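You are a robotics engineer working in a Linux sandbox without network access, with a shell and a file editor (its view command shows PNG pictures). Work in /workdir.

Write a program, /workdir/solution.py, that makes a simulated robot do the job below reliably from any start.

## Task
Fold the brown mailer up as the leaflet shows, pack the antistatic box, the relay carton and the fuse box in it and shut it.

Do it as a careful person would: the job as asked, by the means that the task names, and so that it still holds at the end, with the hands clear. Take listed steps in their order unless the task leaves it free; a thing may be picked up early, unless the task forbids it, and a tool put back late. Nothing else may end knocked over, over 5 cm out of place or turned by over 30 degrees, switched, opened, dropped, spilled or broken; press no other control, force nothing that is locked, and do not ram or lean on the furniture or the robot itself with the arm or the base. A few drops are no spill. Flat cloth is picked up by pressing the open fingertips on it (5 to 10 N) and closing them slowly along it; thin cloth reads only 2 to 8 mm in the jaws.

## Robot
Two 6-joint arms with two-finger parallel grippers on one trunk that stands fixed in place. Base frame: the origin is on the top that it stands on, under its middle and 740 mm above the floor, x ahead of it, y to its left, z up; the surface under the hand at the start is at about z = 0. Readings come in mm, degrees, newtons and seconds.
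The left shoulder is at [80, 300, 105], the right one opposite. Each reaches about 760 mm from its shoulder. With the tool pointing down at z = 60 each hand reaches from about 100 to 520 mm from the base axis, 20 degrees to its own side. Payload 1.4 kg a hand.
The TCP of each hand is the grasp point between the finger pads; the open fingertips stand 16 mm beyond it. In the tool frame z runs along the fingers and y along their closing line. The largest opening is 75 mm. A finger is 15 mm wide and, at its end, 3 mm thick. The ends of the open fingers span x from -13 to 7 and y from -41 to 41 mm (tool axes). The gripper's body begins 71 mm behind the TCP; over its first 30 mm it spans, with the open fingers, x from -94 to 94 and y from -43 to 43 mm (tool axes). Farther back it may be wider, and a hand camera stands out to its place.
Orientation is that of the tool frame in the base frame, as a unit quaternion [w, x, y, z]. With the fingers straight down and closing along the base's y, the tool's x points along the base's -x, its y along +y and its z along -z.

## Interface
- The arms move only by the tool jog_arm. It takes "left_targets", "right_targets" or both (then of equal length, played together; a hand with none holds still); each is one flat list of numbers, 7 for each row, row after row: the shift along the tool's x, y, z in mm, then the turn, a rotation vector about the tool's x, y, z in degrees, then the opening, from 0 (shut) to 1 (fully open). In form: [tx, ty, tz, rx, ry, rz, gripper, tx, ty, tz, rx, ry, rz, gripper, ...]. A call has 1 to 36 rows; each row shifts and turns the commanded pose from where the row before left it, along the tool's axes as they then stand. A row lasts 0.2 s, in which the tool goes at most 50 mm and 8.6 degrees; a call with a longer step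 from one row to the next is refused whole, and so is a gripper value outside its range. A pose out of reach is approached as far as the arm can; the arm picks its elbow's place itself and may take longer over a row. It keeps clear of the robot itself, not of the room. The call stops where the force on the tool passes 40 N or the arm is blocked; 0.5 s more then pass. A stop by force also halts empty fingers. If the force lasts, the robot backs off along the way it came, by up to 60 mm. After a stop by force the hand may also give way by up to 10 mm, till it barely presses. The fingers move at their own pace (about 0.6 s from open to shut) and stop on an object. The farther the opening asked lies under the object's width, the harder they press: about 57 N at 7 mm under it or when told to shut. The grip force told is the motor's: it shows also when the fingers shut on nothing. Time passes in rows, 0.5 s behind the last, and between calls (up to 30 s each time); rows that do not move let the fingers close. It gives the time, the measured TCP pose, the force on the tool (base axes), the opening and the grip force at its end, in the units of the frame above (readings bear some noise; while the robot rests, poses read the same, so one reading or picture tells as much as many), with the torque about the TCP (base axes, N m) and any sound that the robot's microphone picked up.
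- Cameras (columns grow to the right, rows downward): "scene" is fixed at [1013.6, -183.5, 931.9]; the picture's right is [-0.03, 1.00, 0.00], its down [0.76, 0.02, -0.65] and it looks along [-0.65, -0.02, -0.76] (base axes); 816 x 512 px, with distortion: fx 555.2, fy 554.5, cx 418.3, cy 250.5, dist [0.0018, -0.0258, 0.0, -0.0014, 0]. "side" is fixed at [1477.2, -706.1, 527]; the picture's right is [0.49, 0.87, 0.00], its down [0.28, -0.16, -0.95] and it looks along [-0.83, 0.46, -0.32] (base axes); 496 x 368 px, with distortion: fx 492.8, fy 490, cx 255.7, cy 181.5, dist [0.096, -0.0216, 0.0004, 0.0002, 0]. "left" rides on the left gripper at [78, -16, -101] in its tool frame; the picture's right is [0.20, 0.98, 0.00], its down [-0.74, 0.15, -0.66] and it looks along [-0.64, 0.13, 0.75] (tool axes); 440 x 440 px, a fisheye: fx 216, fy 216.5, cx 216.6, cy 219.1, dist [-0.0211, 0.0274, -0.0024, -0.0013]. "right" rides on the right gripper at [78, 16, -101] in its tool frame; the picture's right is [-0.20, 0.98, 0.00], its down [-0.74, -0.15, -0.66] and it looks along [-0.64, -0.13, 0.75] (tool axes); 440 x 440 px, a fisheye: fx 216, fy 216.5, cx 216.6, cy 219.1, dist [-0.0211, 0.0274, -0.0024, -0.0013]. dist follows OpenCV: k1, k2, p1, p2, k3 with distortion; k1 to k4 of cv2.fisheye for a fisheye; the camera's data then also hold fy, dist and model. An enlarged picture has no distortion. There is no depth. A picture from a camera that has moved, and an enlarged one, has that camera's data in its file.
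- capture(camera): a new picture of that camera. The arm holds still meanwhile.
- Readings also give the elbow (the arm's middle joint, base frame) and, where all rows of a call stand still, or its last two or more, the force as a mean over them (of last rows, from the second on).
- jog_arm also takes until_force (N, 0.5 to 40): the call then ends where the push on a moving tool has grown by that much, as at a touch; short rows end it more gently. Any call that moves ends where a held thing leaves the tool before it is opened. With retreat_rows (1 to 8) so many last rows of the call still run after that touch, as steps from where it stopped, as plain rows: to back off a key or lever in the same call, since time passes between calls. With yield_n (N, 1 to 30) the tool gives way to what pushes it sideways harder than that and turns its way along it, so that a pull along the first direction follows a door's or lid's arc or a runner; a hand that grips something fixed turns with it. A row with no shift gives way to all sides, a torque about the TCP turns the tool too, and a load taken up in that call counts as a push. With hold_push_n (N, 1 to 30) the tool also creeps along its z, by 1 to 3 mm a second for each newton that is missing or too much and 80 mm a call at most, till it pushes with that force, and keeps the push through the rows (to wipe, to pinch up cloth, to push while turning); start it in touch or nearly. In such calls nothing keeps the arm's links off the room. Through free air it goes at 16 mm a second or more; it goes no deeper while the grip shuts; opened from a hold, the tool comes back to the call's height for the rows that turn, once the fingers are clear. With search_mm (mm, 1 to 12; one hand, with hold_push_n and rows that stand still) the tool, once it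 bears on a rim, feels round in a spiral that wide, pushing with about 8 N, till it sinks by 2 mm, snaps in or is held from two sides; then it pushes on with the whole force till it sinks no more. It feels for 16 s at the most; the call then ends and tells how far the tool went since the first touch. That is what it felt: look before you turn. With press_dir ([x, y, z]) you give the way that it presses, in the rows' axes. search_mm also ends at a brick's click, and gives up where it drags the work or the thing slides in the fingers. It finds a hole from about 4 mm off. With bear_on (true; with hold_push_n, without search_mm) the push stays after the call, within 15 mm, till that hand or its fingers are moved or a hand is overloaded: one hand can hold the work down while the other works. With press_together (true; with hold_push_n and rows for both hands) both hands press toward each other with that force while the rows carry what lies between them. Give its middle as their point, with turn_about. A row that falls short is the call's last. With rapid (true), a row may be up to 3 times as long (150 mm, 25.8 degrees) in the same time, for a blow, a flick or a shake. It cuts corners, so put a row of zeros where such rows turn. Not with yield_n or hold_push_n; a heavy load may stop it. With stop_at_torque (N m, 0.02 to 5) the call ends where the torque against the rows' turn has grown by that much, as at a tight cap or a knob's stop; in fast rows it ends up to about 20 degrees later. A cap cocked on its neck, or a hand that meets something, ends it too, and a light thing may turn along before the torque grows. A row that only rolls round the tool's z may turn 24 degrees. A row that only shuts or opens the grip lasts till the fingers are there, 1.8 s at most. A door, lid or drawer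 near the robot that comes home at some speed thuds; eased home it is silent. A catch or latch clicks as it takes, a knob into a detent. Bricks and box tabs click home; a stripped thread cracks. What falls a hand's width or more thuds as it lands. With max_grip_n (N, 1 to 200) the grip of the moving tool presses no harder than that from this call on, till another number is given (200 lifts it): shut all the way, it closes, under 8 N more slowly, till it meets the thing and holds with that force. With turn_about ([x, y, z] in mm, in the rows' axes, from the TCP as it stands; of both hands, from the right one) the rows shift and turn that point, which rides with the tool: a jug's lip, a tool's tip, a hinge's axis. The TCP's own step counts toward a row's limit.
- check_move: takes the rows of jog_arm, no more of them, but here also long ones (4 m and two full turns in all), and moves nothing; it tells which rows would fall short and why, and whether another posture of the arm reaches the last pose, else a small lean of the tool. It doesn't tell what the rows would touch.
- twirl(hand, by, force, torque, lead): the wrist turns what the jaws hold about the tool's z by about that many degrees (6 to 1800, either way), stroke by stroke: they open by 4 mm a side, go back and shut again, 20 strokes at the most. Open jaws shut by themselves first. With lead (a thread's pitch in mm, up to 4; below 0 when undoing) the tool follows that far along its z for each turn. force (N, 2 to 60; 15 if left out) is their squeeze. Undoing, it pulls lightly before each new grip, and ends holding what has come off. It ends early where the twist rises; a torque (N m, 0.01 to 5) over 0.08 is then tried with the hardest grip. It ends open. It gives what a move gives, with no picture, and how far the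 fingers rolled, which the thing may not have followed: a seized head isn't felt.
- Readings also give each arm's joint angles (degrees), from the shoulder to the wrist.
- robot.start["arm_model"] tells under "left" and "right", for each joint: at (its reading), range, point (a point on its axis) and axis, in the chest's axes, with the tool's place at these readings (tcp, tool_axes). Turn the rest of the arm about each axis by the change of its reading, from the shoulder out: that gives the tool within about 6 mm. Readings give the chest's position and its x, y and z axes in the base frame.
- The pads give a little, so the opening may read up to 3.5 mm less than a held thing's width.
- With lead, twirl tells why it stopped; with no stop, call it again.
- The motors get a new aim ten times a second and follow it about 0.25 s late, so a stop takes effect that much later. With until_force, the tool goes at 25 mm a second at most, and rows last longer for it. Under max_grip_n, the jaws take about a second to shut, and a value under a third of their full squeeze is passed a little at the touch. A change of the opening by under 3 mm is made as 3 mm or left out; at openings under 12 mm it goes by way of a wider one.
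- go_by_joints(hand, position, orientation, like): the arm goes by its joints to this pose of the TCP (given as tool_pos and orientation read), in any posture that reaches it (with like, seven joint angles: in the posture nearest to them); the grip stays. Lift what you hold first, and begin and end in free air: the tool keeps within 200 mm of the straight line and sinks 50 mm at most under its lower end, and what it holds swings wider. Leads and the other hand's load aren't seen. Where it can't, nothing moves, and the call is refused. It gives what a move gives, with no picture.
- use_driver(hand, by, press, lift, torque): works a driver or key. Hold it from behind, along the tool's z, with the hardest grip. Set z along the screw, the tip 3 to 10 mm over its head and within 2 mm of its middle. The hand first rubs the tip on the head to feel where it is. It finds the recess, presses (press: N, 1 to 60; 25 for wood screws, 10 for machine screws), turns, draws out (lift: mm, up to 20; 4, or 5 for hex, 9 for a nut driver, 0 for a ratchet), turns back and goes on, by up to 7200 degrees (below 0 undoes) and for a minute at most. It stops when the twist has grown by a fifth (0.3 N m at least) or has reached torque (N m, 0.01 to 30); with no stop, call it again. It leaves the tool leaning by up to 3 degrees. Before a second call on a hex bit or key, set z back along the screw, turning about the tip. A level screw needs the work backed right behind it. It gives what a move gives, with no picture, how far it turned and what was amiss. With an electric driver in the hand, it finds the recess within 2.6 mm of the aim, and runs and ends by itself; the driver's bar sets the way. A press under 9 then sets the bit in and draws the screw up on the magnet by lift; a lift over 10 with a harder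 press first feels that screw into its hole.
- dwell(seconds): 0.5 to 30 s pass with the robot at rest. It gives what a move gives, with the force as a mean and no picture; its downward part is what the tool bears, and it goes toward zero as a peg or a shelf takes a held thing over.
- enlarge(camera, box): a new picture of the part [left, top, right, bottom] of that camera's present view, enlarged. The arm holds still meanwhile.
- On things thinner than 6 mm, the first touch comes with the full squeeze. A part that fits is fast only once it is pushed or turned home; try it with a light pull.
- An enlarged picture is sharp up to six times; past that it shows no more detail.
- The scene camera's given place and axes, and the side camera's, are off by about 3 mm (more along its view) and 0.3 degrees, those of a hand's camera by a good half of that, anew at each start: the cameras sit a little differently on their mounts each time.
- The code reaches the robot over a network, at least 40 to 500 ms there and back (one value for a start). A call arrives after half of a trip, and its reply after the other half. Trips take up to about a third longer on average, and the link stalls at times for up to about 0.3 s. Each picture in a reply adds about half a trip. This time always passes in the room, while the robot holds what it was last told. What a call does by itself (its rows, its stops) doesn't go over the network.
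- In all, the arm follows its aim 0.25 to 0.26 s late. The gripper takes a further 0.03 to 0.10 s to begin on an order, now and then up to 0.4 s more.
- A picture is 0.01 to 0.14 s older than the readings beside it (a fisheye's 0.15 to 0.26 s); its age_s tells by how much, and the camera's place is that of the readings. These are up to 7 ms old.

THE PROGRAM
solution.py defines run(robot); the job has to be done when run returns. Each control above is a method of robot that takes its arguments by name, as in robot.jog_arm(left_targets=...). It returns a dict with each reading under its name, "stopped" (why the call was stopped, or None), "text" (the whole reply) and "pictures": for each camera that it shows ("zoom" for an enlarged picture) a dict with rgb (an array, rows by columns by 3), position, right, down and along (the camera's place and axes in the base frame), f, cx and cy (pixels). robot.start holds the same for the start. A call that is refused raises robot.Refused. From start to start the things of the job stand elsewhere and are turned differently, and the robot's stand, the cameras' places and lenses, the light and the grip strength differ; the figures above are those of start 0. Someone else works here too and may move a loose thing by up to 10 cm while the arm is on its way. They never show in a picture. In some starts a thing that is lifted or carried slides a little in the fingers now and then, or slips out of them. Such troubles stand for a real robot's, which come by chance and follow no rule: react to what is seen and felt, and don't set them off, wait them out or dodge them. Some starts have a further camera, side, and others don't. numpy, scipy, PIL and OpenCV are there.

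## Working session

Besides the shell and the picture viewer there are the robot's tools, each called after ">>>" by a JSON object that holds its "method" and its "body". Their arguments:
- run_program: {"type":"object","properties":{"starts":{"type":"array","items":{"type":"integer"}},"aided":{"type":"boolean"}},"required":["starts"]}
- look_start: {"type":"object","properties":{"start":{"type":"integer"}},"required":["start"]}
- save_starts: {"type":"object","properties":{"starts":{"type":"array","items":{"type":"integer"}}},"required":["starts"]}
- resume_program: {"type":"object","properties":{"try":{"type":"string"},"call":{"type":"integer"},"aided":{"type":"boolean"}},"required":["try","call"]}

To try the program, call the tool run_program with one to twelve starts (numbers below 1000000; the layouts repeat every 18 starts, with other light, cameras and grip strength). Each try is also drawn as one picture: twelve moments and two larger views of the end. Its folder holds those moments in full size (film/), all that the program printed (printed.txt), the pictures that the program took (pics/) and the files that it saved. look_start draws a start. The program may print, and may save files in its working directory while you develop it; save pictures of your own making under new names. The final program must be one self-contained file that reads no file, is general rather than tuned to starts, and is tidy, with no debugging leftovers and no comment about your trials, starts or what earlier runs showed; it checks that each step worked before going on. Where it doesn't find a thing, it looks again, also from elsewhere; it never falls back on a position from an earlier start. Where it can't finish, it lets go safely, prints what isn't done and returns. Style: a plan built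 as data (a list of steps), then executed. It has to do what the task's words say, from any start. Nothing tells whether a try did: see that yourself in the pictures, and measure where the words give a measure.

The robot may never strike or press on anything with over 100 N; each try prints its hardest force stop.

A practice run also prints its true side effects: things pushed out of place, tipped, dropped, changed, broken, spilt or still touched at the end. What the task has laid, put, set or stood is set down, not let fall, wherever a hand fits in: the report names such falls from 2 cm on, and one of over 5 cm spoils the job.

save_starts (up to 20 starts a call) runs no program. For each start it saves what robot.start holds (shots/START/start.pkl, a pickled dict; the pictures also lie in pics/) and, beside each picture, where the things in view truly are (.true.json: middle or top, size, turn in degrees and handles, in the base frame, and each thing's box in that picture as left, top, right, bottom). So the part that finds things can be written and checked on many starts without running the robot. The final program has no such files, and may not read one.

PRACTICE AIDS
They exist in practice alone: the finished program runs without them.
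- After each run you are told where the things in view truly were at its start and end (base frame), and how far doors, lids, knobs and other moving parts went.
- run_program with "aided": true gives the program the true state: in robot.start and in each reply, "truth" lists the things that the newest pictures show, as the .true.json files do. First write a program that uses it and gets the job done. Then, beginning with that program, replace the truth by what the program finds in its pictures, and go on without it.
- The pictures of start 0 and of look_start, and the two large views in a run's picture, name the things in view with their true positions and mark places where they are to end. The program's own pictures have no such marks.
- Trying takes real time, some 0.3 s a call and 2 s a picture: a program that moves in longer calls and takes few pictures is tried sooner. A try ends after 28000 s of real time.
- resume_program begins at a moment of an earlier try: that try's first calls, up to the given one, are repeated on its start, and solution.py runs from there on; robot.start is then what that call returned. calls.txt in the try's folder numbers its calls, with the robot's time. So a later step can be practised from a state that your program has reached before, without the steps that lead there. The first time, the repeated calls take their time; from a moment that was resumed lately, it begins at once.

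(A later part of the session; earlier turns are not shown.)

```bash
cd /workdir; cat src/core.py
```

```text
import re
from functools import partial
import numpy as np, cv2
from scipy.spatial.transform import Rotation
from scipy.optimize import least_squares
from scipy.ndimage import gaussian_filter1d

HANDS = ("left", "right")
UP = np.array([0.0, 0.0, 1.0])
TIP = np.array([1.5, 0.0, 16.0])             # end of the shut fingers, tool axes
JOINTS = [0, 1, 3, 4, 5, 6]                  # the readings that belong to real joints
STIFFNESS = np.array([80, 80, 80, 10, 10, 10.0])       # N m / rad
STICTION = np.array([0.16, 0.17, 0.25, 0.24, 0.22, 0.18])   # degrees that a joint trails
MARGIN = np.array([[2, 56, 2, 2, 9, 2.0], [2, 2, 2, 2, 9, 2.0]])     # degrees kept from the joints' ends
TRUNK = [(0 * UP, 70 * UP, 55), (0 * UP, 700 * UP, 25)]


def sin(a): return np.sin(np.radians(a))
def cos(a): return np.cos(np.radians(a))
def unit(v): return np.asarray(v, float) / np.linalg.norm(v)
def wrap(a): return (a + 180) % 360 - 180
def rot(v): return cv2.Rodrigues(np.radians(np.asarray(v, float)))[0]
def rotvec(R): return np.degrees(Rotation.from_matrix(R).as_rotvec())
def apply(T, P): return np.asarray(P, float) @ T[:3, :3].T + T[:3, 3]
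def inv(T): return pose(-T[:3, :3].T @ T[:3, 3], T[:3, :3].T)
def place(x, y, yaw): return pose((x, y, 0), rot([0, 0, yaw]))
def bearing(v): return np.degrees(np.arctan2(v[1], v[0]))
def heading(T): return bearing(T[:3, 0])


def pose(p=(0, 0, 0), R=None):
    T = np.eye(4)
    T[:3, 3] = p
    if R is not None:
        T[:3, :3] = R
    return T


def blend(A, B, s):
    turn = rotvec(A[:3, :3].T @ B[:3, :3])
    return pose(A[:3, 3] + s * (B[:3, 3] - A[:3, 3]), A[:3, :3] @ rot(s * turn))


def axes(z, x):
    z = unit(z)
    x = unit(np.asarray(x, float) - np.dot(x, z) * z)
    return np.c_[x, np.cross(z, x), z]


def lean(toward, tilt, camera):
    """Tool axes: fingers down, camera at azimuth `camera`, then the wrist tilted to azimuth `toward`."""
    return rot(np.array([-sin(toward), cos(toward), 0]) * tilt) @ axes(-UP, (cos(camera), sin(camera), 0))


def at(p, R, tip=TIP):
    """The tool pose with axes R that puts the tool's point `tip` at p."""
    return pose(np.asarray(p, float) - R @ tip, R)


def to_segment(points, a, b):
    """Distances of points from the segment a-b."""
    share = np.clip((points - a) @ (b - a) / ((b - a) @ (b - a) + 1e-9), 0, 1)
    return np.linalg.norm(points - a - share[..., None] * (b - a), axis=-1)


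class Failed(Exception):
    """A step did not work."""


class Way:
    """A point of a path: true tool pose, opening (mm), and a force to be put on the point `tip`."""

    def __init__(self, T=None, grip=None, force=None, tip=TIP, straight=True):
        self.T, self.grip, self.force, self.tip, self.straight = T, grip, force, tip, straight


class Arm:
    def __init__(self, name, model, reading):
        self.name = name
        self.zero = np.array(model["at"])[JOINTS]
        self.limits = np.array(model["range"], float)[JOINTS]
        self.points = np.array(model["point"])[JOINTS] + [0, 0, 105]
        self.axes = np.array([unit(a) for a in np.array(model["axis"])[JOINTS]])
        u, _, v = np.linalg.svd(np.array(model["tool_axes"]).T)
        self.tool = pose(np.array(model["tcp"]) + [0, 0, 105], u @ v)
        self.offset = np.zeros(6)            # true joint angles less the readings
        self.trim = np.zeros(6)
        self.read(reading)
        self.grip = min(75.0, self.opening)
        self.restart()

    def read(self, r):
        w, x, y, z = r[self.name + "_orientation"]
        self.measured = pose(r[self.name + "_tool_pos"], Rotation.from_quat([x, y, z, w]).as_matrix())
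        self.q = np.array(r[self.name + "_joint angles"])[JOINTS]
        self.opening = r[self.name + "_opening"]
        self.squeeze = r[self.name + "_finger_force"]

    def restart(self):
        """The robot has dropped its aim and goes on from where it stands."""
        self.command = self.measured
        self.goal, self.bend, self.drag = self.q + self.offset, np.zeros(6), np.zeros(6)

    def correct(self, offset):
        self.goal, self.offset = self.goal - self.offset + offset, offset

    def chain(self, q):
        R, t, points, turn_axes = np.eye(3), np.zeros(3), [], []
        for p, a, angle in zip(self.points, self.axes, q - self.zero):
            points.append(R @ p + t)
            turn_axes.append(R @ a)
            Q = rot(a * angle)
            t, R = t + R @ (p - Q @ p), R @ Q
        return pose(t, R) @ self.tool, np.array(points), np.array(turn_axes)

    def fk(self, q):
        return self.chain(q)[0]

    def ik(self, T, q=None, tip=TIP):
        """True joint angles for pose T; at a joint's end the tip's place goes before the tool's turn."""
        low, high = self.limits[:, 0] + self.offset + MARGIN[0], self.limits[:, 1] + self.offset - MARGIN[1]
        q = np.clip(self.goal if q is None else q, low, high)
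        for _ in range(60):
            F, P, A = self.chain(q)
            x = apply(F, tip)
            error = np.r_[apply(T, tip) - x, 40 * np.radians(rotvec(T[:3, :3] @ F[:3, :3].T))]
            J = np.vstack([np.cross(A, x - P).T, 40 * A.T])
            for _ in range(2):
                step = np.degrees(np.linalg.solve(J.T @ J + 4 * np.eye(6), J.T @ error))
                held = ((q <= low) & (step < 0)) | ((q >= high) & (step > 0))
                if not held.any():
                    break
                J[:, held] = 0
            q = np.clip(q + step * min(1, 20 / (np.abs(step).max() + 1e-9)), low, high)
            if np.abs(step).max() < 0.005:
                break
        return q

    def links(self, q):
        """The arm as capsules (end, end, radius): foot, upper arm, then forearm, wrist and gripper."""
        T, P, A = self.chain(q)
        side = 18 if self.name == "right" else -18
        gripper = [((-44, 0, -95), (-44, 0, -150), 33), ((-78, -48, -78), (-78, 48, -78), 20), ((-10, -48, -78), (-10, 48, -78), 20),
                   ((86, side, -110), (-15, 0, -135), 18), ((86, side, -102), (86, side, -116), 22)]
        return [(P[0] * (1, 1, 0), P[0] * (1, 1, 0) + 110 * UP, 52), (P[1], P[2], 36), (P[2], P[3], 42),
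                (P[4] - 55 * A[4], P[4] + 35 * A[4], 36)] + [(apply(T, a), apply(T, b), r) for a, b, r in gripper]

    def clearance(self, q):
        """How far (mm) wrist and gripper keep from the arm's own foot and upper arm and from the trunk."""
        links = self.links(q)
        points = np.array([(a, (a + b) / 2, b) for a, b, _ in links[3:]])
        radii = np.array([[r] for _, _, r in links[3:]])
        return min((to_segment(points, a, b) - radii - r).min() for a, b, r in links[:2] + TRUNK)

    def miss(self, q, T):
        """How far joint angles q leave the tool from pose T, in millimetres and degrees together."""
        D = inv(T) @ self.fk(q)
        return np.linalg.norm(apply(D, TIP) - TIP) + np.linalg.norm(rotvec(D[:3, :3]))

    def posture(self, T, tip=TIP):
        """Joint angles for pose T, found without regard to where the arm is."""
        turn, sense = bearing(T[:3, 3] - self.points[0]), self.axes[0, 2]
        camera = T[:3, 0] - T[2, 0] * (T[:3, 2] - UP) / (T[2, 2] - 1 - 1e-6)
        return self.ik(T, np.array([sense * turn, 15, 70, 60, 90, sense * wrap(180 + turn - bearing(camera))]), tip)

    def solve(self, T, clear=22):
        """Joint angles that reach T clear of the robot itself; None if there are none."""
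        q = self.posture(T)
        return q if self.miss(q, T) < 1.5 and self.clearance(q) > clear else None

    def true(self):
        return self.fk(self.q + self.offset) @ inv(self.fk(self.q)) @ self.measured

    def tip(self, tip=TIP):
        return apply(self.true(), tip)

    def yielding(self, q, force, tip):
        """How far the soft joints give when the point `tip` presses with `force`."""
        if force is None:
            return np.zeros(6)
        T, P, A = self.chain(q)
        return np.degrees(np.cross(A, apply(T, tip) - P) @ np.asarray(force, float) / 1000 / STIFFNESS)

    def pull(self, gain, limit):
        """Trim the aim by a share of what the joints lag."""
        self.trim = np.clip(self.trim + gain * (self.goal - self.offset - self.q), -limit, limit)

    def aim(self):
        """What the arm was last told: true joint angles, their give under the force wanted, and the opening."""
        return self.goal, self.bend, self.grip

    def leg(self, aim, way):
        """The stretch from `aim` to `way`: a function of 0..1 that gives aims."""
        first, start, grip = aim
        knots, end = [first], start
        if way.T is not None and way.straight:
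            shift, A = pose(way.tip), self.fk(first)
            count = int(max(np.linalg.norm(way.T[:3, 3] - A[:3, 3]) / 25, np.linalg.norm(rotvec(A[:3, :3].T @ way.T[:3, :3])) / 12)) + 1
            for i in range(1, count + 1):
                knots.append(self.ik(blend(A @ shift, way.T @ shift, i / count) @ inv(shift), knots[-1], way.tip))
        elif way.T is not None:
            last = min((self.ik(way.T, first, way.tip), self.posture(way.T, way.tip)), key=lambda q: self.miss(q, way.T))
            heights = [apply(self.fk(q), TIP)[2] for q in (first, last)]
            for s in np.linspace(0, 1, 7)[1:]:
                q = first + s * (last - first)
                sag = np.interp(s, (0, 1), heights) - apply(self.fk(q), TIP)[2]
                knots.append(self.ik(pose(sag * UP) @ self.fk(q), q) if sag > 1 else q)
        if way.T is not None or way.force is not None:
            end = self.yielding(knots[-1], way.force, way.tip)
        places, grip = np.linspace(0, 1, len(knots)), grip if way.grip is None else way.grip
        return lambda s: (np.array([np.interp(s, places, joint) for joint in np.transpose(knots)]), start + s * (end - start), grip)

    def row(self, q, bend, grip):
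        """The jog row that takes the arm on to the true joint angles q, allowing for give and friction."""
        self.drag = np.clip(self.drag + 0.5 * (q - self.goal), -STICTION, STICTION)
        self.goal, self.bend, self.grip = q, bend, grip
        target = q + bend + self.drag + self.trim - self.offset
        target = self.fk(np.clip(target, self.limits[:, 0] + 0.5, self.limits[:, 1] - 0.5))
        step, self.command = inv(self.command) @ target, target
        return [*step[:3, 3], *rotvec(step[:3, :3]), grip / 75]


class Rig:
    """Moves the two arms through true poses."""

    def __init__(self, robot):
        self.robot, self.heard = robot, ""
        self.arm = {h: Arm(h, robot.start["arm_model"][h], robot.start) for h in HANDS}

    def move(self, speed=200, turn=36, still=0, squeeze=None, **paths):
        """Lead each named hand along its list of Ways, both in step, then wait `still` rows.

        The move is taken up again where card has sprung out of the fingers, and more gently where a press was too hard."""
        aims = self.aims(paths, speed, turn, still)
        for _ in range(6):
            stopped, aims = self.play(aims, squeeze)
            if not stopped:
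                return
            hard = [h for h in HANDS if f"({h} hand): the force" in stopped and np.abs(aims[h][0][1]).max() > 2.5]
            if not hard and "left the tool" not in stopped:
                break
            for h, arm in self.arm.items():
                rest = [(q, bend * (0.75 if h in hard else 1), grip) for q, bend, grip in aims[h]]
                q, bend, grip = rest[0]
                aims[h] = [(arm.goal + s * (q - arm.goal), s * bend, grip) for s in (0.2, 0.4, 0.6, 0.8)] + rest
        raise Failed("the arm stopped: " + stopped)

    def aims(self, paths, speed, turn, still):
        """For each hand, its aims at every row of the move."""
        aims, marks = {h: [self.arm[h].aim()] for h in paths}, np.linspace(0, 1, 25)
        for i in range(max(map(len, paths.values()))):
            legs = {h: self.arm[h].leg(aims[h][-1], path[i] if i < len(path) else Way()) for h, path in paths.items()}
            time = np.full(24, 1e-3)
            for h, leg in legs.items():
                angles = [sum(leg(s)[:2]) for s in marks]
                poses = [self.arm[h].fk(q) for q in angles]
                steps = [inv(A) @ B for A, B in zip(poses, poses[1:])]
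                time = np.max([time, [np.linalg.norm(D[:3, 3]) / speed for D in steps],
                               [np.linalg.norm(rotvec(D[:3, :3])) / turn for D in steps],
                               np.abs(np.diff(angles, axis=0)).max(1) / 70], axis=0)
            time = np.r_[0, np.cumsum(time)]
            for s in np.interp(np.linspace(0, time[-1], int(np.ceil(time[-1] / 0.19)) + 1)[1:], time, marks):
                for h, leg in legs.items():
                    aims[h].append(leg(s))
        return {h: each[1:] + each[-1:] * still for h, each in aims.items()}

    def play(self, aims, squeeze):
        """Send the aims as rows. Returns why the robot stopped, if it did, and both hands' aims from there on."""
        count = max(map(len, aims.values()))
        for first in range(0, count, 36):
            before = {h: (self.arm[h].command, *self.arm[h].aim()) for h in aims}
            options = {h + "_targets": [float(x) for aim in each[first:first + 36] for x in self.arm[h].row(*aim)] for h, each in aims.items()}
            if squeeze is not None:
                options["max_grip_n"] = squeeze
            try:
                reply = self.robot.jog_arm(**options)
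            except self.robot.Refused as refusal:
                for h, state in before.items():
                    self.arm[h].command, self.arm[h].goal, self.arm[h].bend, self.arm[h].grip = state
                raise Failed(f"the move was refused: {refusal}")
            for arm in self.arm.values():
                arm.read(reply)
            self.heard += reply["text"].partition("heard:")[2].partition("\n")[0]
            short = [h for h in HANDS if h + " hand out of reach" in reply["text"]]
            if reply["stopped"] or short:
                row = re.search(r"row (\d+)", reply["stopped"] or "")
                done = min(first + (int(row[1]) - 1 if row else 0), count - 1)
                rest = {h: aims.get(h, [arm.aim()] * count)[done:] for h, arm in self.arm.items()}
                for h in HANDS if reply["stopped"] else short:
                    self.arm[h].restart()
                return reply["stopped"] or "out of reach", rest
        return None, {}

    def settle(self, *hands, within=1.2):
        """In free air: trim the aim until the hands stand where they should."""
        for _ in range(3):
            off = [h for h in hands if np.linalg.norm(self.arm[h].tip() - apply(self.arm[h].fk(self.arm[h].goal), TIP)) > within]
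            if not off:
                return
            for h in off:
                self.arm[h].pull(0.8, 1)
            self.move(still=1, **{h: [Way()] for h in off})
```

```bash
cd /workdir; cat src/shape.py src/hand.py src/plan.py
```

```text
from core import *


# ---------------------------------------------------------------- the mailer
# Its frame: X along the base, +Y toward the lid. A panel is (parent, point on its hinge, way out, outline).

def arc(x, y, radius, first, last, count):
    return [(x + radius * cos(a), y + radius * sin(a)) for a in np.linspace(first, last, count)]


def disc(x, y, radius):
    return np.array(arc(x, y, radius, 0, 330, 12))


def mirrored(points, flip):
    points = np.array(points, float)
    return np.vstack([points, points[::-1] * flip])


PANELS = {
    "base": (None, None, None, mirrored([(108.3, -66.6), (108.3, 66.6)], (-1, 1))),
    "front": ("base", (0, -66.6), (0, -1), mirrored([*arc(0, -134, 11, 60, 0, 2), (105, -134), (105, -66.6)], (-1, 1))),
    "back": ("base", (0, 66.6), (0, 1), mirrored([(105, 66.6), (105, 134.6)], (-1, 1))),
    "lid": ("back", (0, 134.6), (0, 1), mirrored([(97, 134.6), (97, 263.5)], (-1, 1))),
    "tuck": ("lid", (0, 263.5), (0, 1), mirrored([(92.8, 263.5), *arc(70.8, 303.5, 22, 0, 90, 4)], (-1, 1))),
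}
for s, k in ((1, "+"), (-1, "-")):
    for name, parent, hinge, outline in (
            ("outer", "base", 108.3, mirrored([(108.3, 68), (176.3, 68)], (1, -1))),
            ("top", "outer" + k, 176.3, mirrored([(176.3, 63.6), (183, 63.6)], (1, -1))),
            ("inner", "top" + k, 183, mirrored([(183, 63.6), (248, 60)], (1, -1))),
            ("front ear", "front", 105, [(105, -69.5), (105, -132.5), (142, -130), (166, -117), (166, -70)]),
            ("back ear", "back", 105, [(105, 69.5), (105, 132.5), (142, 130), (166, 117), (166, 70)]),
            ("wing", "lid", 97, [(97, 135), (112, 140), (124, 148), (140, 165), (155.4, 190), (155.4, 236), (97, 257)])):
        PANELS[name + k] = (parent, (s * hinge, 0), (s, 0), np.array(outline, float) * (s, 1))

BLANK = mirrored([*arc(0, -134, 11, 90, 0, 4), (105, -134), (105, -132.5), (142, -130), (166, -117), (166, -73),
                  (163, -69.5), (176.3, -68), (176.3, -63.6), (248, -60), (248, -46.5), (250, -45), (250, -25),
                  (248, -23), (248, 23), (250, 25), (250, 45), (248, 46.5), (248, 60), (176.3, 63.6), (176.3, 68),
                  (163, 69.5), (166, 73), (166, 117), (142, 130), (105, 132.5), (105, 134.6), (100, 136), (112, 140),
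                  (124, 148), (140, 165), (155.4, 190), (155.4, 236), (97, 257), (97, 263.3), (92.8, 263.3),
                  *arc(70.8, 303.5, 22, 0, 90, 5)], (-1, 1))


def frame(panel, angles):
    """Takes a panel's points on the flat blank to where they are with the creases at `angles`."""
    parent, hinge, out, _ = PANELS[panel]
    if parent is None:
        return np.eye(4)
    p, R = np.array([*hinge, 1.5]), rot(np.array([out[1], -out[0], 0]) * angles.get(panel, 0))
    return frame(parent, angles) @ pose(p - R @ p, R)


def lifted(points, z=0.0):
    return np.c_[points, np.zeros(len(points)) + z]


def depth(outline, point):
    """How far (mm) a point lies inside an outline; below 0 outside."""
    return cv2.pointPolygonTest(np.asarray(outline, np.float32)[:, :2].copy(), (float(point[0]), float(point[1])), True)


def along(outline, step):
    """Points along an anticlockwise outline, with their outward normals."""
    points, normals = [], []
    for a, b in zip(outline, np.roll(outline, -1, 0)):
        length = np.linalg.norm(b - a)
        if length >= 8:
            t, count = (b - a) / length, max(1, int((length - 3) / step))
            points += [a + (1.5 + (i + 0.5) / count * (length - 3)) * t for i in range(count)]
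            normals += [(t[1], -t[0])] * count
    return np.array(points), np.array(normals)


class Item:
    def __init__(self, name, size, tint):
        self.name, self.size, self.tint = name, np.array(size, float), np.array(tint)
        self.corners = np.array([(x, y, z) for z in (0, 1) for x, y in ((.5, .5), (-.5, .5), (-.5, -.5), (.5, -.5))]) * size
        self.T = None

    def outline(self, T=None):
        return apply(self.T if T is None else T, self.corners[:4])[:, :2]


CARD_TINT = np.array([0.092, -0.073])        # tints are (log red/green, log blue/green), less the table's
ITEMS = {"antistatic box": ((105, 54, 18), (0.30, 0.26)),
         "relay carton": ((70, 45, 18), (-0.50, 0.65)),
         "fuse box": ((56, 36, 17), (0.07, -0.72))}
from track import *


# ---------------------------------------------------------------- a hand at the mailer

EDGE = np.array([7.0, 0.0, 16.0])            # the corner of the fingertips on the camera's side


def finger(side, opening, x=1.5):
    """The tip of one finger, in tool axes."""
    return np.array([x, side * (opening / 2 + 1.5), 16.0])


def between(x, keys):
    """Interpolate a table {x: values}."""
    return [np.interp(x, list(keys), column) for column in zip(*keys.values())]


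class Hand:
    """A hand whose poses are given in the mailer's frame as for the left hand; the right hand mirrors them."""

    def __init__(self, job, name):
        self.job, self.rig, self.name, self.arm = job, job.rig, name, job.rig.arm[name]
        self.sign = 1 if name == "left" else -1
        self.side = "+" if name == "left" else "-"

    def world(self):
        return self.job.M @ np.diag([self.sign, 1, 1, 1.0])

    def way(self, T, grip=None, force=None, tip=TIP, straight=True):
        flip = np.array([1, self.sign, 1, 1.0])
        return Way(self.world() @ T * flip, grip, None if force is None else self.world()[:3, :3] @ force, tip * flip[:3], straight)

    def to(self, p, R, grip=None, force=None, tip=TIP, straight=True):
        return self.way(at(p, R, tip), grip, force, tip, straight)

    def local(self, T):
        return np.linalg.inv(self.world()) @ T * [1, self.sign, 1, 1.0]

    def tip(self, tip=TIP):
        return apply(self.local(self.arm.true()), tip)

    def lag(self):
        """How far the fingertips stand from their goal."""
        return self.tip() - apply(self.local(self.arm.fk(self.arm.goal)), TIP)

    def go(self, *ways, **options):
        self.rig.move(**{self.name: ways}, **options)

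    def reach(self, *ways, within=1.5, **options):
        """Go through free air and come to stand exactly."""
        self.go(*ways, still=1, **options)
        self.rig.settle(self.name, within=within)

    def follow(self, way, gain):
        """Go to `way` against whatever holds the hand back."""
        self.go(way, speed=50, still=1)
        self.arm.pull(gain, 9)

    def grip(self, opening, squeeze=None, rows=4):
        self.go(Way(grip=opening), still=rows, squeeze=squeeze)
        return self.arm.opening

    def hold(self, p, R, force, opening, tip=TIP):
        """Press the mailer down at p with the fingertips."""
        p = np.array(p, float)
        self.reach(self.to([*p[:2], 115], R, opening, None, tip, False), self.to(p + 10 * UP, R, tip=tip), within=2)
        self.go(self.to(p, R, tip=tip), self.to(p, R, None, -force * UP, tip), speed=70, still=1)

    def ease(self):
        """Stop pressing and stay there."""
        self.arm.trim = np.zeros(6)
        self.go(Way(self.arm.true()), speed=100)

    def lift(self, height=115, opening=None):
        """Ease off, open the fingers if asked to, and rise straight up."""
        T = self.arm.true()
        self.ease()
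        if opening:
            self.grip(opening, 200, 3)
        self.go(Way(pose(max(height - self.arm.tip()[2], 0) * UP) @ T), speed=140)

    def home(self, farther=0):
        """The pose from which the hand's camera looks at the mailer."""
        return self.to([205 + farther, -25, 170 + farther / 2], lean(0, 45, 90), 75, straight=False)
from job import *


# ---------------------------------------------------------------- the plan

class Step:
    """`act` is repeated until `done`. `creases` gives (least, usual, most) degrees for the creases that it works on,
    and `needs` the earlier steps that must still hold."""

    def __init__(self, name, act, *args, creases=None, done=None, unless=None, needs=(), tries=3, look=True):
        self.name, self.act, self.args, self.creases = name, act, args, creases or {}
        self.check, self.unless, self.needs, self.tries, self.look = done, unless, needs, tries, look

    def done(self, job):
        if self.unless and self.unless():
            return True
        return all(low <= job.angles[c] <= high for c, (low, _, high) in self.creases.items()) and (not self.check or self.check())


def make_plan(job):
    near, far = job.near, job.far
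    plan = [
        Step("set the things aside", job.clear_one, job.items, done=lambda: all(map(job.is_ready, job.items)), tries=10, look=False),
        Step("slide the blank in front of the robot", job.slide, 0, done=lambda: job.is_at(0), tries=5),
        Step("measure it there", job.measure_flat, done=lambda: job.measured, look=False),
        Step("pry up a lid wing", pry, near, (-155.4, 207), (-1, 0), 58.4, (0, 1), 60, creases={"wing" + far.side: (17, 27, 60)}),
        Step("raise the back wall", raise_back, far, near, job.angles,
             creases={"back": (70, 83, 100), "lid": (-40, -14, 15), "back ear+": (-180, -38, 180), "back ear-": (-180, -38, 180),
                      "wing" + far.side: (-180, 6, 180)}),
        Step("draw the mailer near", job.slide, 1, done=lambda: job.is_at(1)),
        Step("pry up the front wall", pry, near, (60, -134), (0, -1), 67.4, (1, 0), 35, creases={"front": (7, 10, 120)}, tries=5),
        Step("raise the front wall", raise_front, near, far,
             creases={"front": (77, 88, 110), "front ear+": (-180, -41, 180), "front ear-": (-180, -41, 180)}),
        Step("push the mailer out", job.slide, 2, done=lambda: job.is_at(2)),
    ]
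    walls = []
    for hand in (far, near):
        k = hand.side
        before = [
            Step("fold a back ear in", job.ear, hand, "back", creases={"back ear" + k: (72, 84, 120)}),
            Step("fold a front ear in", job.ear, hand, "front", creases={"front ear" + k: (72, 84, 120)}),
            Step("pry up a side panel", pry, hand, (250, -35), (1, 0), 67, (0, 1), 40, creases={"inner" + k: (7, 13, 120)},
                 unless=partial(job.is_loose, hand)),
        ]
        stand = Step("stand a side panel up", job.stand, hand, needs=before,
                     creases={"outer" + k: (30, 50, 120), "inner" + k: (-180, 14, 180)})
        walls.append(Step("roll a side wall over and lock it", job.side, hand, done=partial(job.is_locked, hand), needs=[stand], tries=4,
                          creases={"outer" + k: (72, 90, 120), "inner" + k: (-180, 95, 180), "front": (-180, 89, 180), "back": (-180, 88, 180)}))
        plan += before + [stand, walls[-1]]
    plan += [Step("pack the " + item.name, job.pack, item, done=partial(job.is_packed, item), needs=walls, tries=5) for item in job.items]
    flaps = [
        Step("crease the tuck flap", job.on_lid, far, crease_tuck, creases={"tuck": (40, 57, 100), "lid": (-60, -12, 22)}),
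        Step("crease a lid wing", job.on_lid, near, crease_wing, creases={"wing" + near.side: (84, 92, 115)}),
        Step("crease a lid wing", job.on_lid, far, crease_wing, creases={"wing" + far.side: (84, 92, 115)}),
    ]
    tuck = Step("tuck the lid in", job.shut, creases={"lid": (72, 91, 100), "tuck": (-180, 89, 180)}, needs=walls + flaps, tries=4)
    return plan + flaps + [tuck, Step("press the lid home", press_lid, far, creases={"lid": (86, 91, 100)}, needs=[tuck])]


def carry_out(job, step):
    for _ in range(step.tries):
        if step.done(job):
            return
        for earlier in step.needs:
            carry_out(job, earlier)
        for action in (partial(attempt, job, step), partial(inspect, job, step)):
            try:
                action()
            except Failed as trouble:
                print(f"{step.name}: {trouble}")
                job.let_go()
    if not step.done(job):
        raise Failed(step.name)


def attempt(job, step):
    if step.creases and not job.is_at(job.stage, 35) and not any(map(job.is_half_up, job.hands.values())):
        job.slide(job.stage)
        job.look()
    step.act(*step.args)


def inspect(job, step):
    if step.look:
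        job.look({crease: usual for crease, (_, usual, _) in step.creases.items()})


def run(robot):
    job = Job(robot)
    plan = [Step("find the mailer and the things", job.survey, done=lambda: job.near is not None, look=False)]
    try:
        carry_out(job, plan[0])
        plan = make_plan(job)
        while plan:
            carry_out(job, plan[0])
            del plan[0]
    except Failed:
        job.let_go()
        print("Not done: " + "; ".join(step.name for step in plan))
```

```bash
cd /workdir; cat src/fold.py
```

```text
from hand import *


# ---------------------------------------------------------------- folding
# A crease keeps a little over half of the angle that it was bent to, so every panel is bent well past its place.

LEANING = -15        # the lid's angle while its flaps are creased: leaning back, the wings swing clear of the side walls


def pry(hand, edge, out, width, camera, angle):
    """Raise a flat flap: one fingertip pins it at its crease, the other takes its edge, and the hand tips over.

    Both fingertips are first pressed down alike; from the pose that this gives, the whole press is moved to the pinning one."""
    edge, out, camera = (np.array([*v, 0.0]) for v in (edge, out, camera))
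    R = axes(-UP, camera)
    side = -np.sign(R[:, 1] @ out)

    def pinning(p, turn, opening, **options):
        return hand.way(at(p, rot(np.cross(out, UP) * turn) @ R, finger(side, opening)), **options)

    pin, wide, press = edge - (width - 1.5) * out + 3 * UP, min(75, width + 9), -19 * UP
    hand.reach(pinning(pin + 100 * UP, -2, wide, grip=wide, straight=False), pinning(pin + 9 * UP, -2, wide))
    hand.go(pinning(pin, -2, wide), pinning(pin, -2, wide, force=press), speed=50, still=1)
    hand.job.note("pry both", hand)
    level = hand.local(hand.arm.true())
    hand.go(hand.way(level, force=press, tip=finger(side, width - 6)), still=1)
    hand.job.note("pry down", hand)
    opening = hand.grip(width - 16, 8, 6)
    hand.job.note("pry shut", hand)
    R, tip = level[:3, :3], finger(side, opening)
    pin = hand.tip(tip)
    for turn in (12, angle + 2):
        hand.go(pinning(pin, turn, opening, force=0.9 * press, tip=tip), speed=60, turn=30)
        hand.job.note(f"pry {turn}", hand)
    hand.grip(75, 200, 3)
    pin[2] = 3
    hand.go(pinning(pin + 7 * UP, angle, opening), pinning(pin + 47 * UP - 7 * out, angle, opening),
            pinning(pin + 107 * UP - 7 * out, 0, opening), speed=120)


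def raise_back(hand, holder, angles):
    """Pinch the raised wing, roll lid and back wall over the base, and bend the lid back on the return."""
    def pinch(wing, back=0, lid=0, x=140, gap=0):
        return frame("wing+", {"back": back, "lid": lid, "wing+": wing}) @ pose((x, 200, 1.5 + gap), axes((-1, 0, 0), (0, -1, 0)))

    first, wing = angles["back"], angles["wing" + hand.side]
    holder.hold((170, -10, 3), lean(0, 35, 90), 19, 0)
    if first < 20:
        R = pinch(52)[:3, :3]
        edge = apply(frame("wing+", {"wing+": wing}), (155.4, 200, 1.5)) + 10 * R[:, 1] * np.sign(R[2, 1])
        scoop = lambda depth: pose(edge + (depth - 16) * R[:, 2], R)
        hand.reach(hand.way(pose(70 * UP) @ scoop(-20), 38, straight=False), hand.way(scoop(-12)))
        hand.go(hand.way(scoop(17)), speed=50)
        hand.go(hand.way(pinch(40, x=154, gap=10)), hand.way(pinch(55, x=154, gap=15)), hand.way(pinch(55, gap=8)), hand.way(pinch(55)), speed=40)
    else:
        hand.reach(hand.way(pinch(wing, first, angles["lid"], 215), 55, straight=False), hand.way(pinch(wing, first, angles["lid"])))
    if hand.grip(0, 200, 5) < 1:
        raise Failed("the wing is not in the fingers")
    hand.job.note("pinch", hand)
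    rolled = lambda back, **options: hand.way(pinch(np.interp(back, (15, 90, 150, 170), (55, 5, -15, -25)), back), **options)
    for backs in ((15, 30, 45), (60, 75, 90), (105, 120, 135), (150, 160, 170)):
        if backs[-1] > first:
            hand.go(*[rolled(back) for back in backs if back > first], speed=80, turn=30)
            hand.job.note(f"roll {backs[-1]}", hand)
    for force in (18, 22, 25, 28, 28):
        hand.go(rolled(170, force=-force * UP), speed=60, still=8)
        hand.job.note("press", hand)
        if hand.tip()[2] < 32:
            break
    hand.go(rolled(165), Way(pose(110 * UP) @ rolled(170).T), speed=80)
    for back, lid, angle in ((120, 10, -5), (100, 0, 0), (90, -20, 15), (90, -40, 25), (90, -60, 40), (85, -30, 20)):
        hand.go(hand.way(pinch(angle, back, lid)), speed=80, turn=30)
        hand.job.note(f"back {back} {lid}", hand)
    hand.grip(38, rows=3)
    hand.go(Way(hand.arm.true() @ pose((0, 0, -70))))
    holder.lift()


def raise_front(hand, holder):
    """Slip the fingertips under the front wall's edge and push it over along its arc."""
    def on_wall(angle, radius, inward=0.0, onward=0.0, up=0, **options):
        share = np.clip((angle - 30) / 60, 0, 1)
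        out, on = np.array([0, -cos(angle), sin(angle)]), np.array([0, sin(angle), cos(angle)])
        R = lean(-30 + 30 * share, 45 - 10 * share, -5 + 5 * share)
        return hand.to(np.array([28, -66.6, 1.5 + up]) + radius * out, R, force=onward * on - inward * out, **options)

    def where():
        _, y, z = hand.tip() - (0, -66.6, 1.5)
        return np.degrees(np.arctan2(z, -y)), np.hypot(y, z)

    holder.hold((45, 27, 3), lean(0, 32, 0), 19, 30)
    hand.reach(on_wall(0, 86, up=90, grip=0, straight=False), on_wall(0, 86, up=1))
    hand.go(on_wall(1, 68), on_wall(1, 66, 4, 1), speed=40, still=1)
    angle, extra = 0, 1.5
    for _ in range(20):
        before, (angle, radius) = angle, where()
        aim, extra = 12 + 1.1 * angle, np.clip(extra + 0.2 * (8 - angle + before), 0, 7)
        if aim > 145:
            hand.go(on_wall(152, 55, 3, 20), speed=50, still=12)
            hand.job.note("press", hand)
            break
        radius = max(55, min(radius, 68) - 3 * (aim > 45))
        hand.go(on_wall(aim, radius, 4 * np.clip((70 - aim) / 30, 0, 1), 1.5 + 0.03 * aim + extra), speed=50)
        hand.job.note(f"front {aim:.0f}", hand)
    hand.go(*[on_wall(a, 55) for a in (140, 110, 80) if a < angle + 15], on_wall(70, 115), speed=80)
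    holder.lift()


def fold_ear(hand, wall, wall_angle, first, last):
    """Sweep an ear from angle `first` round into the box, and on to angle `last`."""
    ear, end = wall + " ear+", 1 if wall == "back" else -1
    keys = ({-20: (-3, 62, 44, 28), 45: (-5, 58, 60, 31), 135: (-8, 56, 65, 32)} if wall == "back" else
            {-60: (0, 15, 110, 36), 0: (0, 25, 120, 36), 135: (15, 35, 135, 34)})
    grips = {-38: (60, 20), -20: (54, 17), 0: (48, 14), 20: (46, 8), 35: (46, 5)} if wall == "back" else {0: (46, 5)}

    def behind(angle, out=0, off=0, push=0.0, up=0, **options):
        (toward, tilt, camera, height), (radius, gap) = between(angle, keys), between(angle, grips)
        F = frame(ear, {wall: wall_angle, ear: angle})
        p = apply(F, (105 + radius + out, end * (66.6 + height), -gap - off)) + up * UP
        return hand.to(p, lean(toward, tilt, camera), force=push * F[:3, 2], **options)

    if wall == "back" and first < 40:
        hand.go(behind(max(first, -15), 48, -15, up=60, grip=0, straight=False), behind(first, 34, -9), behind(first, 6, 11), speed=120)
    else:
        hand.go(behind(first, 0, 12, up=80 - 35 * (wall == "back"), grip=0, straight=False), behind(first, 0, 12), speed=120)
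    hand.go(behind(first), speed=60)
    for angles in ((-30, -20, -10, 0), (20, 35, 50), (70, 90, 110), (130, 150, last)):
        ways = [behind(a, push=1.5) for a in angles if a > first]
        if ways:
            hand.go(*ways, speed=60)
            hand.job.note(f"{wall} ear {angles[-1]}", hand)
    hand.go(behind(145), behind(120), behind(90), behind(65, 0, 3), behind(55, 29, 7, up=15), speed=100)
    hand.lift()


def hold_front(hand, angle):
    """Pinch the front wall, stand it upright and press on it. Left to lean, it would let a side wall pass upright."""
    def pinch(angle, back=0, **options):
        T = frame("front", {"front": angle}) @ at((65, -109, 1.5), axes((-sin(30), cos(30), 0), (1, 0, 0)))
        return hand.way(T @ pose((0, 0, -back)), **options)

    angle = max(angle, 78)
    hand.reach(pinch(angle, 70, grip=56, straight=False), pinch(angle, 32))
    hand.reach(pinch(angle), speed=80)
    if hand.grip(0, 200, 5) < 1:
        raise Failed("the front wall is not in the fingers")
    hand.job.note("wall pinch", hand)
    hand.go(pinch(angle, force=-5 * UP), pinch(93, force=-8 * UP), pinch(93, force=-16 * UP), speed=50, still=1)
    hand.job.note("wall held", hand)


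def at_side(hand, x, z, tilt, opening=0, force=(0, 0), **options):
    """A way that puts the outer fingertip at (x, z) of the side wall's middle."""
    return hand.to((x, -6, z), lean(0, tilt, 90), opening, np.array([force[0], 0, force[1]]), finger(-1, opening), **options)


def round_side(hand, angle, radius, tilt, opening=0):
    return at_side(hand, 108 + radius * cos(angle), 1.5 + radius * sin(angle), tilt, opening, (-sin(angle), cos(angle)))


def raise_side(hand, overhangs):
    """Slip the fingertips under the end of a side panel, which is pried up or overhangs the table, and stand it up."""
    low = -14 if overhangs else 4
    hand.reach(at_side(hand, 266, 70, 44, straight=False), at_side(hand, 260 + 6 * overhangs, low + 3, 44), within=1.2)
    hand.go(at_side(hand, 250, low, 44), at_side(hand, 241, low, 45, force=(-1, -1)), at_side(hand, 231, 16, 55, force=(-1, 0)),
            at_side(hand, 217, 22, 58, force=(-1, 0)), speed=40)
    hand.job.note("in", hand)
    for angle, tilt in ((18, 58), (28, 66), (40, 72), (55, 70), (75, 64), (95, 58)):
        x, _, z = hand.tip()
        hand.go(round_side(hand, angle, max(106, np.hypot(x - 108, z) - 5), tilt), speed=70)
        hand.job.note(f"raise {angle}", hand)
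    hand.go(at_side(hand, 135, 105, 62), at_side(hand, 195, 90, 70), at_side(hand, 225, 130, 55), speed=120)


def roll_side(hand):
    """Take the side panel between the fingers and roll its inner wall over, pressing close to the wall's top so that this bends first."""
    hand.go(at_side(hand, 235, 95, 70, 32, straight=False), at_side(hand, 190, 62, 72, 32), speed=140, still=2)
    hand.go(*[round_side(hand, angle, 86, tilt, 32) for angle, tilt in ((52, 72), (70, 68), (86, 65), (100, 62))], speed=60, still=1)
    hand.job.note("again", hand)
    where = lambda: hand.tip(finger(-1, 32))[0]
    x = np.clip(where() - 3, 88, 100)
    hand.go(at_side(hand, x + 3, 86, 62, 32, (-3, -2)), at_side(hand, x - 3, 81, 47, 32, (-4, -5)), speed=50)
    hand.job.note("over 81", hand)
    for ease in (0, 1, 2):
        for step, z, tilt, inward, down in ((-4, 76, 40, 2.5, 7), (-1, 69, 34, 1, 8), (0, 58, 27, 0.7, 9), (-6, 45, 14, 1, 7)):
            x = np.clip(where() + step, 72, 96)
            hand.go(at_side(hand, x, z, tilt, 32, (ease - inward, -down)), speed=50)
            hand.job.note(f"over {z}", hand)
        if hand.lag()[2] < 12:
            break
        hand.go(at_side(hand, x + 9, 80, 40, 32), speed=50, still=2)
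    else:
        hand.go(at_side(hand, 135, 105, 55, 32), at_side(hand, 225, 130, 55, 32), speed=80)
        raise Failed("the inner wall doesn't go down")
    x = np.clip(where() + 8, 80, 90)
    hand.go(*[at_side(hand, x + step, z, tilt, 32, (-3, -5)) for step, z, tilt in ((0, 32, 5), (0, 24, 0), (2, 18, -6))], speed=40)
    hand.job.note("in", hand)


def lock_side(hand):
    """Pinch the double wall and draw it down over the slots, then press on its top until the tabs click."""
    if hand.grip(0, 200, 4) < 5:
        raise Failed("the double wall is not in the fingers")
    hand.go(at_side(hand, 104, 26, 0), speed=40)
    for attempt in range(3):
        hand.job.note("shut", hand)
        if hand.arm.opening < 9.6:
            break
        hand.grip(0 if attempt % 2 else max(0.8, hand.arm.opening - 9), 200, 3)
    width = hand.arm.opening
    for less in (1.5, 2.0, 2.6):
        hand.grip(max(width - less, 0))
        if hand.arm.squeeze < 24:
            break
    opening, squeeze = hand.arm.grip, min(hand.arm.squeeze, 22)
    hand.go(at_side(hand, 104 - opening / 2, hand.tip()[2] - 2, 0, opening, (0, -squeeze)),
            at_side(hand, 104 - opening / 2, 12, 0, opening, (0, -1.25 * squeeze)), speed=25, still=2)
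    hand.job.note("down", hand)
    middle = hand.tip()[0]
    hand.go(hand.to((middle, -6, 14), lean(0, 0, 90), 24), still=3)
    hand.go(hand.to((middle - 3, -6, 100), lean(0, 0, 90)))
    hand.grip(0, rows=2)
    top = lambda z, force: hand.to((middle - 0.5, -6, z), lean(0, 0, 90), force=-force * UP)
    hand.reach(top(80, 0))
    for force in (22, 30):
        if hand.rig.heard.count("click") < 2:
            hand.go(top(71, 0 if force < 30 else 22), top(71, force), speed=40, still=3)
            hand.job.note("top", hand)
    hand.lift()


def crease_tuck(hand, lid):
    """Pinch the tuck flap at its end and bend it forward; its spring is what will hold the lid shut."""
    def pinch(angle, lid=LEANING, x=68, **options):
        return hand.way(frame("tuck", {"back": 89, "lid": lid, "tuck": angle}) @ at((x, 298, 1.5), axes((-1, 0, 0), (0, -1, 0))), **options)

    first = hand.job.angles["tuck"]
    hand.reach(pinch(first, lid, 160, grip=55, straight=False), pinch(first, lid), within=2)
    hand.grip(0, 200, 5)
    hand.job.note("pinch", hand)
    if lid > -8:
        hand.go(*[pinch(first, angle) for angle in (*np.arange(lid - 15, -30, -15), -35, LEANING)], speed=100)
    for angle in (30, 60, 90, 115):
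        if angle > first:
            hand.go(pinch(max(angle - 15, first)), pinch(angle), speed=100)
            hand.job.note(f"tuck {angle}", hand)
    hand.go(pinch(100), pinch(85), pinch(70), pinch(60, LEANING if lid < -8 else 0), speed=100)
    hand.grip(30, rows=3)
    hand.go(Way(hand.arm.true() @ pose((0, 0, -70))))


def start_wing(hand, lid):
    """Pinch a wing from above and start its crease; merely pushed, a flat wing would take the lid along."""
    def pinch(angle, lid=LEANING, up=0, **options):
        T = frame("wing+", {"back": 89, "lid": lid, "wing+": angle}) @ at((136, 220, 1.5), axes((-cos(72), -sin(72), 0), (-1, 0, 0)))
        return hand.way(T @ pose((0, 0, -up)), **options)

    first = hand.job.angles["wing" + hand.side]
    hand.reach(pinch(first, lid, 50, grip=40, straight=False), pinch(first, lid), within=2)
    hand.grip(0, 200, 5)
    hand.job.note("pinch", hand)
    hand.go(pinch(first, LEANING if lid < -8 else -35), pinch(25), pinch(48), pinch(70), speed=80, still=1)
    hand.job.note("start", hand)
    hand.go(pinch(52), pinch(35), speed=80)
    hand.grip(24, rows=3)
    hand.go(pinch(35, up=50))


def crease_wing(hand, lid):
    """Sweep a wing on with one finger while the other passes behind the lid, then pinch the two together."""
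    first = hand.job.angles["wing" + hand.side]
    if first < 25 or lid > -6:
        start_wing(hand, lid)
        first, lid = 33, LEANING
    F, R = frame("lid", {"back": 89, "lid": lid + 2}), axes((-cos(20), -sin(20), 0), (0, -1, 0))
    tip = finger(np.sign(R[2, 1]), 66)

    def behind(angle, gap=3, radius=45, push=0, up=0, **options):
        normal = np.array([-sin(angle), 0, cos(angle)])
        p = np.array([97 + radius * cos(angle), 190 + up, 1.5 + radius * sin(angle)]) - gap * normal
        return hand.way(F @ at(p, R, tip), 66, F[:3, :3] @ normal * push, tip, **options)

    hand.go(behind(15, 20, 115, up=40, straight=False), behind(first - 10, 20, 75), behind(first, 12), still=1)
    for angles in ((35, 45), (60, 75), (90, 105), (120, 135)):
        ways = [behind(a, push=2) for a in angles if a > first]
        if ways:
            hand.go(*ways, speed=60)
            hand.job.note(f"wing {angles[-1]}", hand)
    hand.go(behind(135))
    hand.grip(9, 200, 5)
    hand.job.note("pinch", hand)
    hand.grip(66, rows=3)
    hand.go(behind(110), behind(90, 10), behind(70, 20, 60), behind(30, 20, 85), speed=100)


def shut_lid(hand, holder, first, spring):
    """Span the corner of lid and tuck flap with the fingers, squeeze it sharp, swing it into the box and press the lid home."""
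    def corner(lid, tuck, out=0, wider=0, down=0.0, onward=0.0):
        F = frame("lid", {"back": 89, "lid": lid})
        a, b = apply(F, (5, 233.5, 0)), apply(frame("tuck", {"back": 89, "lid": lid, "tuck": tuck}), (5, 300.5, 0))
        inward, side = unit(np.cross((1, 0, 0), b - a)), np.array([1.0, 0, 0])
        inward *= np.sign(inward @ ((a + b) / 2 - apply(F, (5, 263.5, 1.5))))
        R = axes(inward * cos(60) - side * sin(60), inward * sin(60) + side * cos(60))
        return hand.to((a + b) / 2 - out * inward, R, min(75, np.linalg.norm(b - a) + wider), onward * F[:3, 2] - down * UP, EDGE)

    above = corner(first, spring, 15, 20)
    hand.reach(Way(pose(hand.world()[:3, :3] @ (125, 0, 65)) @ above.T, 75, straight=False), Way(pose(45 * UP) @ above.T), above, within=2)
    for lid in (first, *[a for a in (-5, 8, 20) if a > first]):
        hand.go(corner(lid, spring, -2, 10, onward=1.2 * (lid > first)), speed=50)
    hand.job.note("lid", hand)
    for tuck, down, wider in ((spring, 0, 0), (72, 2, 0), (87, 3, 0), (102, 3.5, -2), (117, 4, -4), (120, 4, -7)):
        hand.follow(corner(17, tuck, 0, wider, down, 0.6), 0.7)
        hand.job.note(f"fold {tuck}", hand)
    for lid in (26, 35, 43, 52, 61, 70):
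        hand.follow(corner(lid, 120, 0, -9, min(3, (70 - lid) / 7), 0.6), 0.4)
        hand.job.note(f"lid {lid}", hand)
        if lid == 43:        # from here on a wing would meet the holding fingers
            T = holder.arm.true()
            holder.go(Way(T), Way(pose(holder.world()[:3, :3] @ (60, 0, 35)) @ T), speed=120)
    start, level = hand.local(hand.arm.fk(hand.arm.goal)), pose(R=lean(0, 55, 0))
    rear = lambda opening: finger(np.sign(start[1, 1]), opening - 3, 7)
    p = apply(start, rear(hand.arm.grip))
    for opening, share in ((38, 0.3), (52, 0.6), (70, 1)):
        hand.follow(hand.to(p, blend(start, level, share)[:3, :3], opening, -0.5 * UP, rear(opening)), 0.3)
        hand.job.note(f"open {opening}", hand)
    for z in (90, 80, 71):
        hand.follow(hand.to([*p[:2], z], level[:3, :3], 70, -2 * UP, rear(70)), 0.6)
        hand.job.note(f"down {z}", hand)
    hand.go(hand.to([*p[:2], 70], level[:3, :3], 70, -10 * UP, rear(70)), still=3)
    hand.lift(150)


def press_lid(hand):
    """Press the lid home, when its tuck flap is in the box."""
    hand.hold((5, -45, 72), lean(0, 40, 90), 12, 0)
    hand.lift(150)
```

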